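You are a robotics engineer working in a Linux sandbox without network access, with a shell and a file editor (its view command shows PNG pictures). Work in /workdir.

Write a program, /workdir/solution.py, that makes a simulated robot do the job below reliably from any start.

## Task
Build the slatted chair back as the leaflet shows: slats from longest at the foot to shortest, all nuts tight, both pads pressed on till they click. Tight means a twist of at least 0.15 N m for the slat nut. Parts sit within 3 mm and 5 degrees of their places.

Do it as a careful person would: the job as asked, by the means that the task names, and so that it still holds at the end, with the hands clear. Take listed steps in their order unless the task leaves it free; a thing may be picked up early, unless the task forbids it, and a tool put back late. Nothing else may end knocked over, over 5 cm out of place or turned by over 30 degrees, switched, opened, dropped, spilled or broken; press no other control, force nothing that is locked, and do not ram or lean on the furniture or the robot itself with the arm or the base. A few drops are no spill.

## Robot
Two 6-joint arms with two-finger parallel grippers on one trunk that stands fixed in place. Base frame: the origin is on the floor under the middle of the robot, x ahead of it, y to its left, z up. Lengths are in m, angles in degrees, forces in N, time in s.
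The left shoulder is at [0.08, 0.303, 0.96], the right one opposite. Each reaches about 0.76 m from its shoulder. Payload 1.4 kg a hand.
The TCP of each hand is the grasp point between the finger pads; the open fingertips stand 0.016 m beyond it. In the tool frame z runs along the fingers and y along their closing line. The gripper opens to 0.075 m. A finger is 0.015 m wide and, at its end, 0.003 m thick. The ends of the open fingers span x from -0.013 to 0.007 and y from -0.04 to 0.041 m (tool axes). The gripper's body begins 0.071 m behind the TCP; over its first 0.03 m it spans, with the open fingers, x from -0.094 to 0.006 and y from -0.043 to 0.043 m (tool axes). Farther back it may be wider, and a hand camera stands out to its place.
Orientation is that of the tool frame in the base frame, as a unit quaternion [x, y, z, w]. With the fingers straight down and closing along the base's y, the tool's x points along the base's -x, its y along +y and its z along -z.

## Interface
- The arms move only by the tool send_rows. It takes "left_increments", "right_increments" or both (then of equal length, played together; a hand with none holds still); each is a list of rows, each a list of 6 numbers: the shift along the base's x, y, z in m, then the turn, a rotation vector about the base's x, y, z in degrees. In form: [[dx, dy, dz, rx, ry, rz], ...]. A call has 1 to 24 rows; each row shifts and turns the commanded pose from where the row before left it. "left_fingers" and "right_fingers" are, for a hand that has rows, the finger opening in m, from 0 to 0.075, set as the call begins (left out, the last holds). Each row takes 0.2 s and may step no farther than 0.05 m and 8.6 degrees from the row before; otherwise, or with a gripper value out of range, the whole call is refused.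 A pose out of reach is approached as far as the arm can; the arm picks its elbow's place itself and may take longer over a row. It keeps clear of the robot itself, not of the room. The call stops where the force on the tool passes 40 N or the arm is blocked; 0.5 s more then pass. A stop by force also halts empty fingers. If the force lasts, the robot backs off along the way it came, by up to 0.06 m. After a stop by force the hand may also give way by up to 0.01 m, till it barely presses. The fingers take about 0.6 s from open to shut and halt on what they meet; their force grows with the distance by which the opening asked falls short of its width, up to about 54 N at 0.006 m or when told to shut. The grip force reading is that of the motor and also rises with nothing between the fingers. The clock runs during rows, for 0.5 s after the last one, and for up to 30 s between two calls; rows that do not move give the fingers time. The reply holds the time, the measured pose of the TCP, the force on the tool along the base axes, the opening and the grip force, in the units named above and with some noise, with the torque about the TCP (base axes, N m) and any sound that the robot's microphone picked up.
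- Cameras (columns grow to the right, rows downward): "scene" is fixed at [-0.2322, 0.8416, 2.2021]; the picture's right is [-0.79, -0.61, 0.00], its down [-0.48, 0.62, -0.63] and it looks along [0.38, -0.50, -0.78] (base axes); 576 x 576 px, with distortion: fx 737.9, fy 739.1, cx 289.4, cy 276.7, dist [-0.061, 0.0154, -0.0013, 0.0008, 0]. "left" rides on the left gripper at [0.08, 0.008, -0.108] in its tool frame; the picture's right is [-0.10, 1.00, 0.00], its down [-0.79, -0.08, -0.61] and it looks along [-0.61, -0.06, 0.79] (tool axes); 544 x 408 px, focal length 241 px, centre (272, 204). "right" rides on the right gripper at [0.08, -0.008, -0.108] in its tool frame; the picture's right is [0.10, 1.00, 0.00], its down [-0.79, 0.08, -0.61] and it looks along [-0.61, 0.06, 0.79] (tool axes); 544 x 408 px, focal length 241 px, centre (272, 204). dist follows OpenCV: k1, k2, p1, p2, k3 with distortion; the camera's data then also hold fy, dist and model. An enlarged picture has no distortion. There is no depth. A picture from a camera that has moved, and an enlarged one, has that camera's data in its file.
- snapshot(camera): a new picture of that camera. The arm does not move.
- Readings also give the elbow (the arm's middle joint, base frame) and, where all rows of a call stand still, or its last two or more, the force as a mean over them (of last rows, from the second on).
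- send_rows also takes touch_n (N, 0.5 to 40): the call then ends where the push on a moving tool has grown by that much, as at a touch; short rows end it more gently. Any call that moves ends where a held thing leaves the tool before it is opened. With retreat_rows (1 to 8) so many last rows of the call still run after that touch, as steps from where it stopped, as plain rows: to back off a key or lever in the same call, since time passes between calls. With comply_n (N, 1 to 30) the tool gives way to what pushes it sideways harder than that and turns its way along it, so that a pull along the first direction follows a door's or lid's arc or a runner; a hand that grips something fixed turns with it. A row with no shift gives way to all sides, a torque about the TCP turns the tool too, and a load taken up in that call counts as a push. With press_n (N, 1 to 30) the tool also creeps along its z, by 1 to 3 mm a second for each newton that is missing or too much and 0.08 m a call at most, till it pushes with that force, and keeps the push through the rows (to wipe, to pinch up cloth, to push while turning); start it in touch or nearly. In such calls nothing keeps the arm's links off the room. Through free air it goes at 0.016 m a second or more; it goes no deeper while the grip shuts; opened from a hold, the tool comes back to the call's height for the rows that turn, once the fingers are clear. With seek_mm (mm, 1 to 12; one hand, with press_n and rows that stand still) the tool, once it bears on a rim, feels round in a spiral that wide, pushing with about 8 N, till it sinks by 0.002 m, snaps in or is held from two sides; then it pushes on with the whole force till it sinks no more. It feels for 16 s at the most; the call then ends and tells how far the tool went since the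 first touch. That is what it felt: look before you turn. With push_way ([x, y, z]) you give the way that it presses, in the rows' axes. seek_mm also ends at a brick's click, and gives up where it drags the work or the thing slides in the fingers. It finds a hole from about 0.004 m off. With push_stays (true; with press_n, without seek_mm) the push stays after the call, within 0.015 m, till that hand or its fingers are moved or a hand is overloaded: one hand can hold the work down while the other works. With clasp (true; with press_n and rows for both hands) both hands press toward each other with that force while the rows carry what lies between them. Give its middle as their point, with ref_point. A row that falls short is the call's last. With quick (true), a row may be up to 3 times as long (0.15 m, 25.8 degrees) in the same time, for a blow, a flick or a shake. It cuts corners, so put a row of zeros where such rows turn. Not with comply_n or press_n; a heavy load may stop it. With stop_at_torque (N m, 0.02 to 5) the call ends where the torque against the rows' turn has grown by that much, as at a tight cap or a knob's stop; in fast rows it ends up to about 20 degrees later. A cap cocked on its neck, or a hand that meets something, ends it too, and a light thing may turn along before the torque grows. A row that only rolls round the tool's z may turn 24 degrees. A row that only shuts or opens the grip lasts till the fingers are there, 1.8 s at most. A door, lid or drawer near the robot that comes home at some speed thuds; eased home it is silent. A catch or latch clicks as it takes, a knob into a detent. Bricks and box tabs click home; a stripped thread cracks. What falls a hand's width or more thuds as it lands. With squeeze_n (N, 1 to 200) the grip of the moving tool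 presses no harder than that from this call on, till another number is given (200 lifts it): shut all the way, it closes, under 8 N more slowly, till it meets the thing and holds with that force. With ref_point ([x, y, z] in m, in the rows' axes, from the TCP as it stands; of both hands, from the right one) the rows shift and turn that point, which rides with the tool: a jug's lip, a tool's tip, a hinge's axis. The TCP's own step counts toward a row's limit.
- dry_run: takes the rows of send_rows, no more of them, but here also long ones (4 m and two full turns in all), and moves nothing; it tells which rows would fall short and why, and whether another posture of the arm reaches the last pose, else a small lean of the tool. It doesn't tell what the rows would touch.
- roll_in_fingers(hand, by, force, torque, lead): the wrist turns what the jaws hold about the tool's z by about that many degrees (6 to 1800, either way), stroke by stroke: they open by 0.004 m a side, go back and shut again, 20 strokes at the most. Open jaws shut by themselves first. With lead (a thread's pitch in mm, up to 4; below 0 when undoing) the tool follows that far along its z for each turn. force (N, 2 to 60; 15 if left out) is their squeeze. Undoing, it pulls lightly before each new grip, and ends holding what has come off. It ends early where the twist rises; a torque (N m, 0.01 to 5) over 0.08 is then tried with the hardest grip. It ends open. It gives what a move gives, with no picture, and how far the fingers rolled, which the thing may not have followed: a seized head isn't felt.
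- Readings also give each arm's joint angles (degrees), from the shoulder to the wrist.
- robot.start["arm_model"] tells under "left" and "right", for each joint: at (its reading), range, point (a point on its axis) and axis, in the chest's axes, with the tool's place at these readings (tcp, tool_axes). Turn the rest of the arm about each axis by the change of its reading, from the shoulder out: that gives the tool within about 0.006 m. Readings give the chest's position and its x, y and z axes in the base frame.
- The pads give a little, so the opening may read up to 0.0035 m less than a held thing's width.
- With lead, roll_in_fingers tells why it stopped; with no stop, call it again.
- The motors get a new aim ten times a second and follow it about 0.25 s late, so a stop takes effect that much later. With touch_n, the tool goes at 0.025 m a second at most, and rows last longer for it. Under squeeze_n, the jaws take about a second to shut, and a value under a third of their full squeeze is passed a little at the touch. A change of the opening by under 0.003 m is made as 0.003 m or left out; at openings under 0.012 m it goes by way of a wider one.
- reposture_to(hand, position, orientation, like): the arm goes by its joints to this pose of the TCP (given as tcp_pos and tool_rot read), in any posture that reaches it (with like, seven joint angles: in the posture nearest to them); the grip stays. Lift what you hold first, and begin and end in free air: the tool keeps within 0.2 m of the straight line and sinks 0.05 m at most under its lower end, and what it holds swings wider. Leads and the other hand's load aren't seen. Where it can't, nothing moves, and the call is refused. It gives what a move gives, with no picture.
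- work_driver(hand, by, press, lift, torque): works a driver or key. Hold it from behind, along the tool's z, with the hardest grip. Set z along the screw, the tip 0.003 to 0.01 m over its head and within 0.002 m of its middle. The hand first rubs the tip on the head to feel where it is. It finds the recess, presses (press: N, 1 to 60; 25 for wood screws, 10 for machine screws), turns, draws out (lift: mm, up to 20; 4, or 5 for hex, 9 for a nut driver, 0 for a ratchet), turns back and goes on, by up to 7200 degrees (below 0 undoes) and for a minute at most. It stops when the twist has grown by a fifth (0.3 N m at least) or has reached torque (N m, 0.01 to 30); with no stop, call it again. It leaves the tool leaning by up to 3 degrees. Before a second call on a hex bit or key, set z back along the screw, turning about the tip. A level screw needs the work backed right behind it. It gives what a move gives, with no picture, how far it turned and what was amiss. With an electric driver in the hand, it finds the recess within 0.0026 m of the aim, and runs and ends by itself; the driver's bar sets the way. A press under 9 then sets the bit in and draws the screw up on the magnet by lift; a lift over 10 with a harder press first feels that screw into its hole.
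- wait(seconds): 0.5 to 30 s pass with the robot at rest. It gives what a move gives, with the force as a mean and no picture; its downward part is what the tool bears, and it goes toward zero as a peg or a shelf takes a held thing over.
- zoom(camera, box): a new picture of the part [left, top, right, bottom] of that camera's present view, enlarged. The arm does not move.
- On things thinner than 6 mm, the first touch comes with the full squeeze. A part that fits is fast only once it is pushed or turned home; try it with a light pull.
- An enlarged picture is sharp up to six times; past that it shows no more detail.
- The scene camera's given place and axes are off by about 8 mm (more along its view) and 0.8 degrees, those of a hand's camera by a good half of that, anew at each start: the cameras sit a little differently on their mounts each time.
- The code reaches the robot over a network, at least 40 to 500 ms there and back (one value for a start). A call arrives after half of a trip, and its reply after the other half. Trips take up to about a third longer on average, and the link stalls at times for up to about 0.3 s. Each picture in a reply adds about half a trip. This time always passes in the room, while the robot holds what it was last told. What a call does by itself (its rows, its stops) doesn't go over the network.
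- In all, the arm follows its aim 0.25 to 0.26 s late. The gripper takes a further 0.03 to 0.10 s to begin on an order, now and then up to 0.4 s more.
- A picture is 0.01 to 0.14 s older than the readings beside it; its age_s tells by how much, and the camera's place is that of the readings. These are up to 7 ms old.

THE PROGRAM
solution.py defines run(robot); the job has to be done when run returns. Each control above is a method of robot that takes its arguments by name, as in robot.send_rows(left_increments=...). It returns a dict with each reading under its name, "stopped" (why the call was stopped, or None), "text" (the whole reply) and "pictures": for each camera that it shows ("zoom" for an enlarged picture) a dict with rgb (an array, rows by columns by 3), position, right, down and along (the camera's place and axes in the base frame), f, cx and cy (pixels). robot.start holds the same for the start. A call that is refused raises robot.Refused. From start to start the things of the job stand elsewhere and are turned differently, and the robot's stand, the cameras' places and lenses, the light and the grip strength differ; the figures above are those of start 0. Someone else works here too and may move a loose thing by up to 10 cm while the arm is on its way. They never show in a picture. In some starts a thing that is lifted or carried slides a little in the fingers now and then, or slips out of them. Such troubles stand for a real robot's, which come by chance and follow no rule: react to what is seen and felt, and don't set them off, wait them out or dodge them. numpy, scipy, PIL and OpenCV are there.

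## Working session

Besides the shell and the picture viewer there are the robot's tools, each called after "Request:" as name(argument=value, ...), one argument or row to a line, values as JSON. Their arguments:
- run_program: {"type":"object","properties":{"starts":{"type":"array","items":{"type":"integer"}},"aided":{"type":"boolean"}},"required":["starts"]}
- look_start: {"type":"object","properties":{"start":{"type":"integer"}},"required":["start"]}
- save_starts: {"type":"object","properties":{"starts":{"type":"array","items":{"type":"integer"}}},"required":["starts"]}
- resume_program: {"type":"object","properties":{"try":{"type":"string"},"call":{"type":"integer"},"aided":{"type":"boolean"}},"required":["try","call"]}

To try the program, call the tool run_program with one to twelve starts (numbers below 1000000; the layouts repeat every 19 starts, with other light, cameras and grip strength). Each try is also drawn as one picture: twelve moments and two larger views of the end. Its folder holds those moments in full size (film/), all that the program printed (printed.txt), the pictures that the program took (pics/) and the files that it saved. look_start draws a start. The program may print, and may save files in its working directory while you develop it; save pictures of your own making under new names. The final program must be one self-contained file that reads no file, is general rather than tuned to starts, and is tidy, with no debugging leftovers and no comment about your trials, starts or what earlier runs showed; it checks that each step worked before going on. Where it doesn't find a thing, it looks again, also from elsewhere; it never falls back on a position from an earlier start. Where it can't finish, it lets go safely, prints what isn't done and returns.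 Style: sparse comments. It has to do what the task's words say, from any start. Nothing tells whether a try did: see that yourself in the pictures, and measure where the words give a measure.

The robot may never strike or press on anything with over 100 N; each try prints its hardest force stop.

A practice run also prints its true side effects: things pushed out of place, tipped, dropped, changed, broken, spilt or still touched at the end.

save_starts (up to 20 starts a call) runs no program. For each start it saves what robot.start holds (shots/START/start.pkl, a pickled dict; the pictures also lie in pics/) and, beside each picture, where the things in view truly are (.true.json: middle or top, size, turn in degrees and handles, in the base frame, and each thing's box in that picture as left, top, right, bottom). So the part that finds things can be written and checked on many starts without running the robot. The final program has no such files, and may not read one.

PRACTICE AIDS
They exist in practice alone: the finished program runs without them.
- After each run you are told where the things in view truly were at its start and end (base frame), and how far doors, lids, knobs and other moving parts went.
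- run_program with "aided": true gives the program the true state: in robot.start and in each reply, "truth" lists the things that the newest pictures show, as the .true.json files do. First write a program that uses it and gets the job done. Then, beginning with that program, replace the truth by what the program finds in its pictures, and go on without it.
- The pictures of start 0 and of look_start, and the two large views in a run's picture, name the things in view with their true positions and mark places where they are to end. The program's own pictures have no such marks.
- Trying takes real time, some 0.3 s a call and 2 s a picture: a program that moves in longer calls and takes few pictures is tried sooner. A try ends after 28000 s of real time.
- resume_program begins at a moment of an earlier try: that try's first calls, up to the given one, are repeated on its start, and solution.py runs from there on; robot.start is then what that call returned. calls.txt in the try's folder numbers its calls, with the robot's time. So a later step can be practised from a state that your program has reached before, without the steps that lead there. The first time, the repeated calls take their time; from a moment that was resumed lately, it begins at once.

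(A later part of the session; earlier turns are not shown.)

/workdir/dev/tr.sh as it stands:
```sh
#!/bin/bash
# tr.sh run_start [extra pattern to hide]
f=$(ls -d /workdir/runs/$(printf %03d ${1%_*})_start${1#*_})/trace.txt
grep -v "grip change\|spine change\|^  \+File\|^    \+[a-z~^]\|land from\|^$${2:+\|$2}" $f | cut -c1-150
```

View /workdir/tmp/a.png

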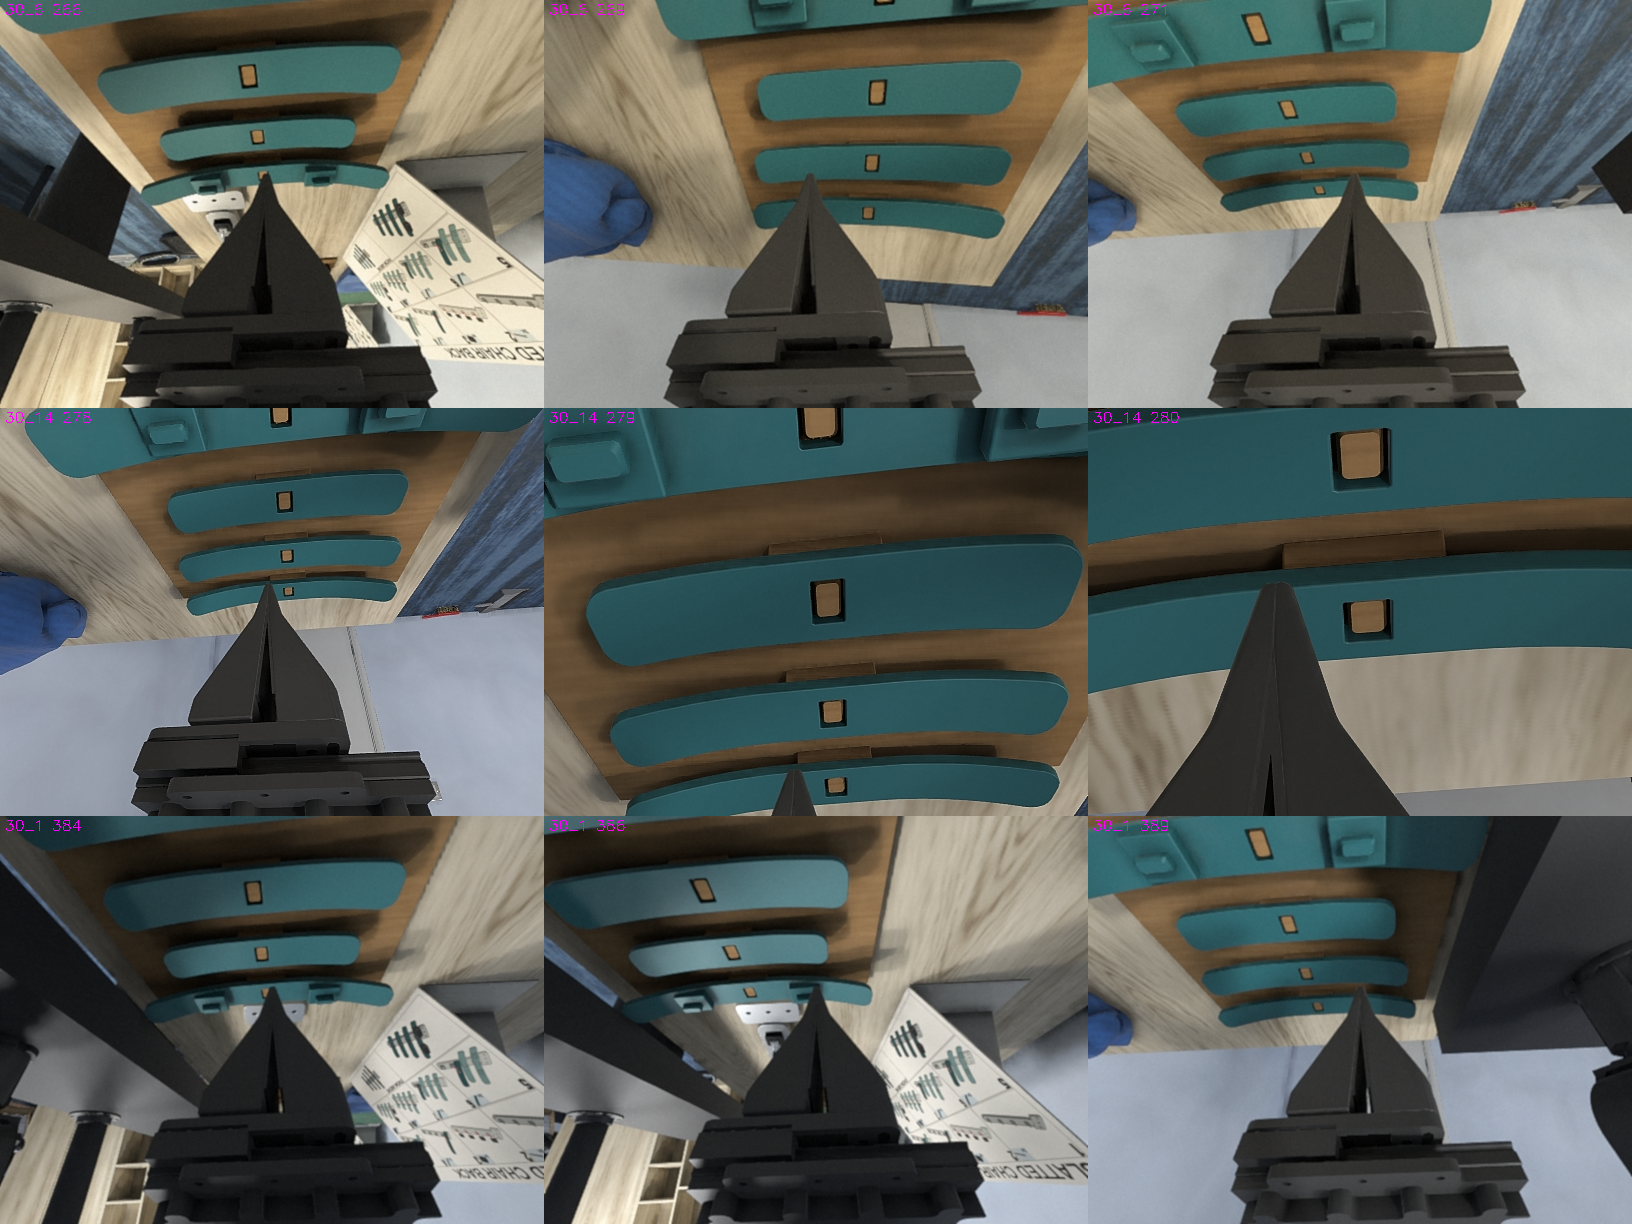

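```bash
cd /workdir && python3 dev/rp.py 30_1 559,560,582,583,586,587 1 3; grep -c . runs/030_start1/trace.txt; dev/tr.sh 30_1 | awk '/===== extra long/{exit} 1' | grep -v "sight\|pushed\|landed" | head -70
```

```text
Trying again: the buffer is not where it was.
Trying again: the buffer is not where it was.
Trying again: the buffer is not where it was.
Trying again: no extra long slat is to be seen within reach.
Trying again: no extra long slat is to be seen within reach.
Trying again: no extra long slat is to be seen within reach.
Trying again: no extra long slat is to be seen within reach.
Trying again: the extra long slat slipped out of the left hand.
log ends
275
  50  124.1 calibrated [309.49  -4.33 745.34] yaw -93.3 slope 0.0 [array([-5.97, -3.14,  6.71, -0.43, -0.11, -0.53]), array([3.65, 2.45, 5.11, 0.11, 0
  50  124.1 pulled [309.49  -4.33 745.34] yaw -93.3 slope 0.0
  58  139.8 TOUCH left tips by last look [-56.71   7.78  19.02] by this look [-58.22   8.41  19.43] F [ 0.75 -0.01  6.95] 0.73 eye [-5.97 -3.14  6.71]
  66  155.3 TOUCH right tips by last look [102.8    7.21  18.25] by this look [104.     7.41  18.5 ] F [-0.46 -0.45  6.66] 0.74 eye [3.65 2.45 5.11] m
  67  156.8 ===== buffer 1
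  70  160.4 recognise buffer 0.80 n 546 [ 317.25 -410.73  757.2 ] yaw 50.6 slope 0.3 moved [-6.75  1.27  8.86 -0.3  -0.01  5.65]
  70  160.4 plan [ 317.25 -410.73  757.2 ] yaw 50.6 slope 0.3 cost 0.7 ('right', 'tool yaw -39 tilt 0 lean -0')
  73  164.4 recognise buffer 0.83 n 524 [ 316.27 -411.57  757.34] yaw 50.7 slope 0.2 moved [-0.97 -0.84  0.14  0.17  0.12  0.07]
  73  164.4 plan [ 316.27 -411.57  757.34] yaw 50.7 slope 0.2 cost 0.7 ('right', 'tool yaw -39 tilt 0 lean -0')
  76  170.6 grasp right miss [-1.28 -0.19 -0.76  0.01  0.1   0.13] width 34.4
  79  172.8 insert right
 113  210.9 recognise buffer 0.83 n 412 [314.1   84.81 764.1 ] yaw -93.1 slope 0.1 moved [-0.66 -0.16  1.25 -0.05 -0.15  0.23]
 113  210.9 checked [-0.04 -0.13 -0.02 -0.05 -0.15  0.23]
 113  210.9 ===== buffer 2
 116  216.5 recognise buffer 0.84 n 370 [ 209.07 -439.62  749.17] yaw 99.4 slope 0.3 moved [-2.93 -1.62  0.83  0.29  0.16  9.39]
 116  216.5 plan [ 209.07 -439.62  749.17] yaw 99.4 slope 0.3 cost 0.8 ('right', 'tool yaw 9 tilt -0 lean 0')
 119  220.1 recognise buffer 0.83 n 526 [ 208.05 -440.74  748.86] yaw 99.0 slope 0.4 moved [-1.02 -1.12 -0.31 -0.62 -0.03 -0.4 ]
 119  220.1 plan [ 208.05 -440.74  748.86] yaw 99.0 slope 0.4 cost 0.5 ('right', 'tool yaw -81 tilt 0 lean -0')
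 122  225.1 recognise buffer 0.82 n 520 [ 208.63 -440.43  748.8 ] yaw 99.1 slope 0.1 moved [ 0.58  0.31 -0.06  0.46 -0.13  0.08]
 122  225.1 plan [ 208.63 -440.43  748.8 ] yaw 99.1 slope 0.1 cost 0.4 ('right', 'tool yaw -81 tilt -0 lean -0')
 125  231.4 grasp right miss [-0.72  1.04 -0.96  0.2   0.15  0.02] width 30.7
 128  233.6 insert right
 187  298.3 recognise buffer 0.83 n 410 [309.71   3.38 763.6 ] yaw -92.7 slope 0.1 moved [-0.25 -0.82  1.73  0.04  0.11  0.61]
 187  298.3 checked [-0.27 -0.01 -0.    0.04  0.11  0.61]
 187  298.3 ===== buffer 3
 190  303.9 recognise buffer 0.80 n 552 [ 216.21 -331.5   748.85] yaw -135.6 slope 0.4 moved [-3.79 -5.5   0.51  0.04  0.44 89.36]
 190  303.9 plan [ 216.21 -331.5   748.85] yaw -135.6 slope 0.4 cost 0.8 ('right', 'tool yaw -46 tilt -0 lean -0')
 193  308.5 recognise buffer 0.82 n 526 [ 216.65 -330.74  747.9 ] yaw -136.1 slope 0.3 moved [ 0.44  0.76 -0.95  0.19 -0.03 -0.45]
 193  308.5 plan [ 216.65 -330.74  747.9 ] yaw -136.1 slope 0.3 cost 0.4 ('right', 'tool yaw -46 tilt -0 lean -0')
 196  314.6 grasp right miss [ 0.93  0.5   1.59  0.05  0.14 -0.01] width 34.4
 199  316.8 insert right
 219  339.9 recognise buffer 0.82 n 422 [304.57 -75.96 763.84] yaw -92.6 slope 0.0 moved [-0.64  0.42  1.61  0.01 -0.25  0.72]
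 219  339.9 checked [ 0.03  0.42  0.02  0.01 -0.25  0.72]
 219  339.9 ===== buffer 4
 222  343.9 recognise buffer 0.77 n 232 [ 504.85 -442.55  765.64] yaw 92.0 slope 33.6 moved [-25.15   5.45  17.3   -0.46  33.61   1.94]
 222  343.9 plan [ 504.85 -442.55  765.64] yaw 92.0 slope 33.6 cost inf None
 223  343.9 recognise buffer none at [ 476.   -430.    748.34] yaw 90.0 slope 0.0 best 0.42
 224  343.9 recognise buffer none at [ 436.   -386.    748.34] yaw 90.0 slope 0.0 best 0.44
 225  343.9 recognise buffer none at [ 436.   -426.    748.34] yaw 90.0 slope 0.0 best 0.45
 228  347.9 recognise buffer none at [ 532.   -422.    748.34] yaw 90.0 slope 0.0 best 0.72
 229  347.9 recognise buffer none at [ 474.   -432.    748.34] yaw 0.0 slope 0.0 best 0.40
 230  347.9 recognise buffer none at [ 530.   -450.    748.34] yaw 90.0 slope 0.0 best 0.64
 233  352.1 recognise buffer none at [ 444.   -374.    748.34] yaw 0.0 slope 0.0 best 0.50
 234  352.1 recognise buffer none at [ 160.   -404.    748.34] yaw 90.0 slope 0.0 best 0.38
 235  352.1 recognise buffer 0.56 n 275 [ 543.44 -318.76  747.32] yaw 101.1 slope 14.5 moved [21.44  7.24 -1.02 13.98 -3.92 11.08]
 235  352.1 plan [ 543.44 -318.76  747.32] yaw 101.1 slope 14.5 cost 0.8 ('right', 'tool yaw 10 tilt 15 lean 13')
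 238  358.1 recognise buffer none at [ 543.44 -318.76  747.32] yaw 101.1 slope 14.5 best 0.43
 239  358.1 recognise buffer none at [ 454.   -246.    748.34] yaw 0.0 slope 0.0 best 0.42
 240  358.1 recognise buffer none at [ 460.   -290.    748.34] yaw 90.0 slope 0.0 best 0.51
 241  358.1 recognise buffer none at [ 622.   -138.    748.34] yaw 0.0 slope 0.0 best 0.44
 241  358.1 TROUBLE in pick : the buffer is not where it was
 241  358.1 recover
 243  362.1 ===== buffer 4
 246  364.8 recognise buffer none at [ 458.   -256.    748.34] yaw 90.0 slope 0.0 best 0.54
 247  364.8 recognise buffer none at [ 460.   -296.    748.34] yaw 90.0 slope 0.0 best 0.48
 248  364.8 recognise buffer none at [ 466.   -400.    748.34] yaw 135.0 slope 0.0 best 0.56
 251  369.1 recognise buffer none at [ 470.   -250.    748.34] yaw 0.0 slope 0.0 best 0.40
 252  369.1 recognise buffer none at [ 436.   -300.    748.34] yaw 90.0 slope 0.0 best 0.49
 253  369.1 recognise buffer none at [ 470.   -432.    748.34] yaw 0.0 slope 0.0 best 0.40
 254  369.1 recognise buffer none at [ 468.   -382.    748.34] yaw 0.0 slope 0.0 best 0.43
 255  369.1 recognise buffer none at [ 436.   -386.    748.34] yaw 0.0 slope 0.0 best 0.44
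 258  374.7 recognise buffer 0.57 n 436 [676.96 409.04 729.91] yaw 79.0 slope 9.0 moved [ 14.96  33.04 -18.43  -3.79   8.34  33.97]
 258  374.7 plan [676.96 409.04 729.91] yaw 79.0 slope 9.0 cost inf None
 259  374.7 recognise buffer 0.57 n 440 [598.65 188.42 747.13] yaw 6.4 slope 17.8 moved [ 14.65   0.42  -1.21  -8.44 -15.71   6.38]
 259  374.7 plan [598.65 188.42 747.13] yaw 6.4 slope 17.8 cost 4.6 ('left', 'tool yaw -86 tilt 28 lean 15')
 264  387.1 recognise buffer none at [598.65 188.42 747.13] yaw 6.4 slope 17.8 best 0.34
 265  387.1 recognise buffer none at [ 758.   -402.    748.34] yaw 90.0 slope 0.0 best 0.47
 266  387.1 recognise buffer none at [562.   178.   748.34] yaw 90.0 slope 0.0 best 0.42
 267  387.1 recognise buffer none at [694.    92.   748.34] yaw 0.0 slope 0.0 best 0.46
 268  387.1 recognise buffer none at [580.   126.   748.34] yaw 90.0 slope 0.0 best 0.41
```

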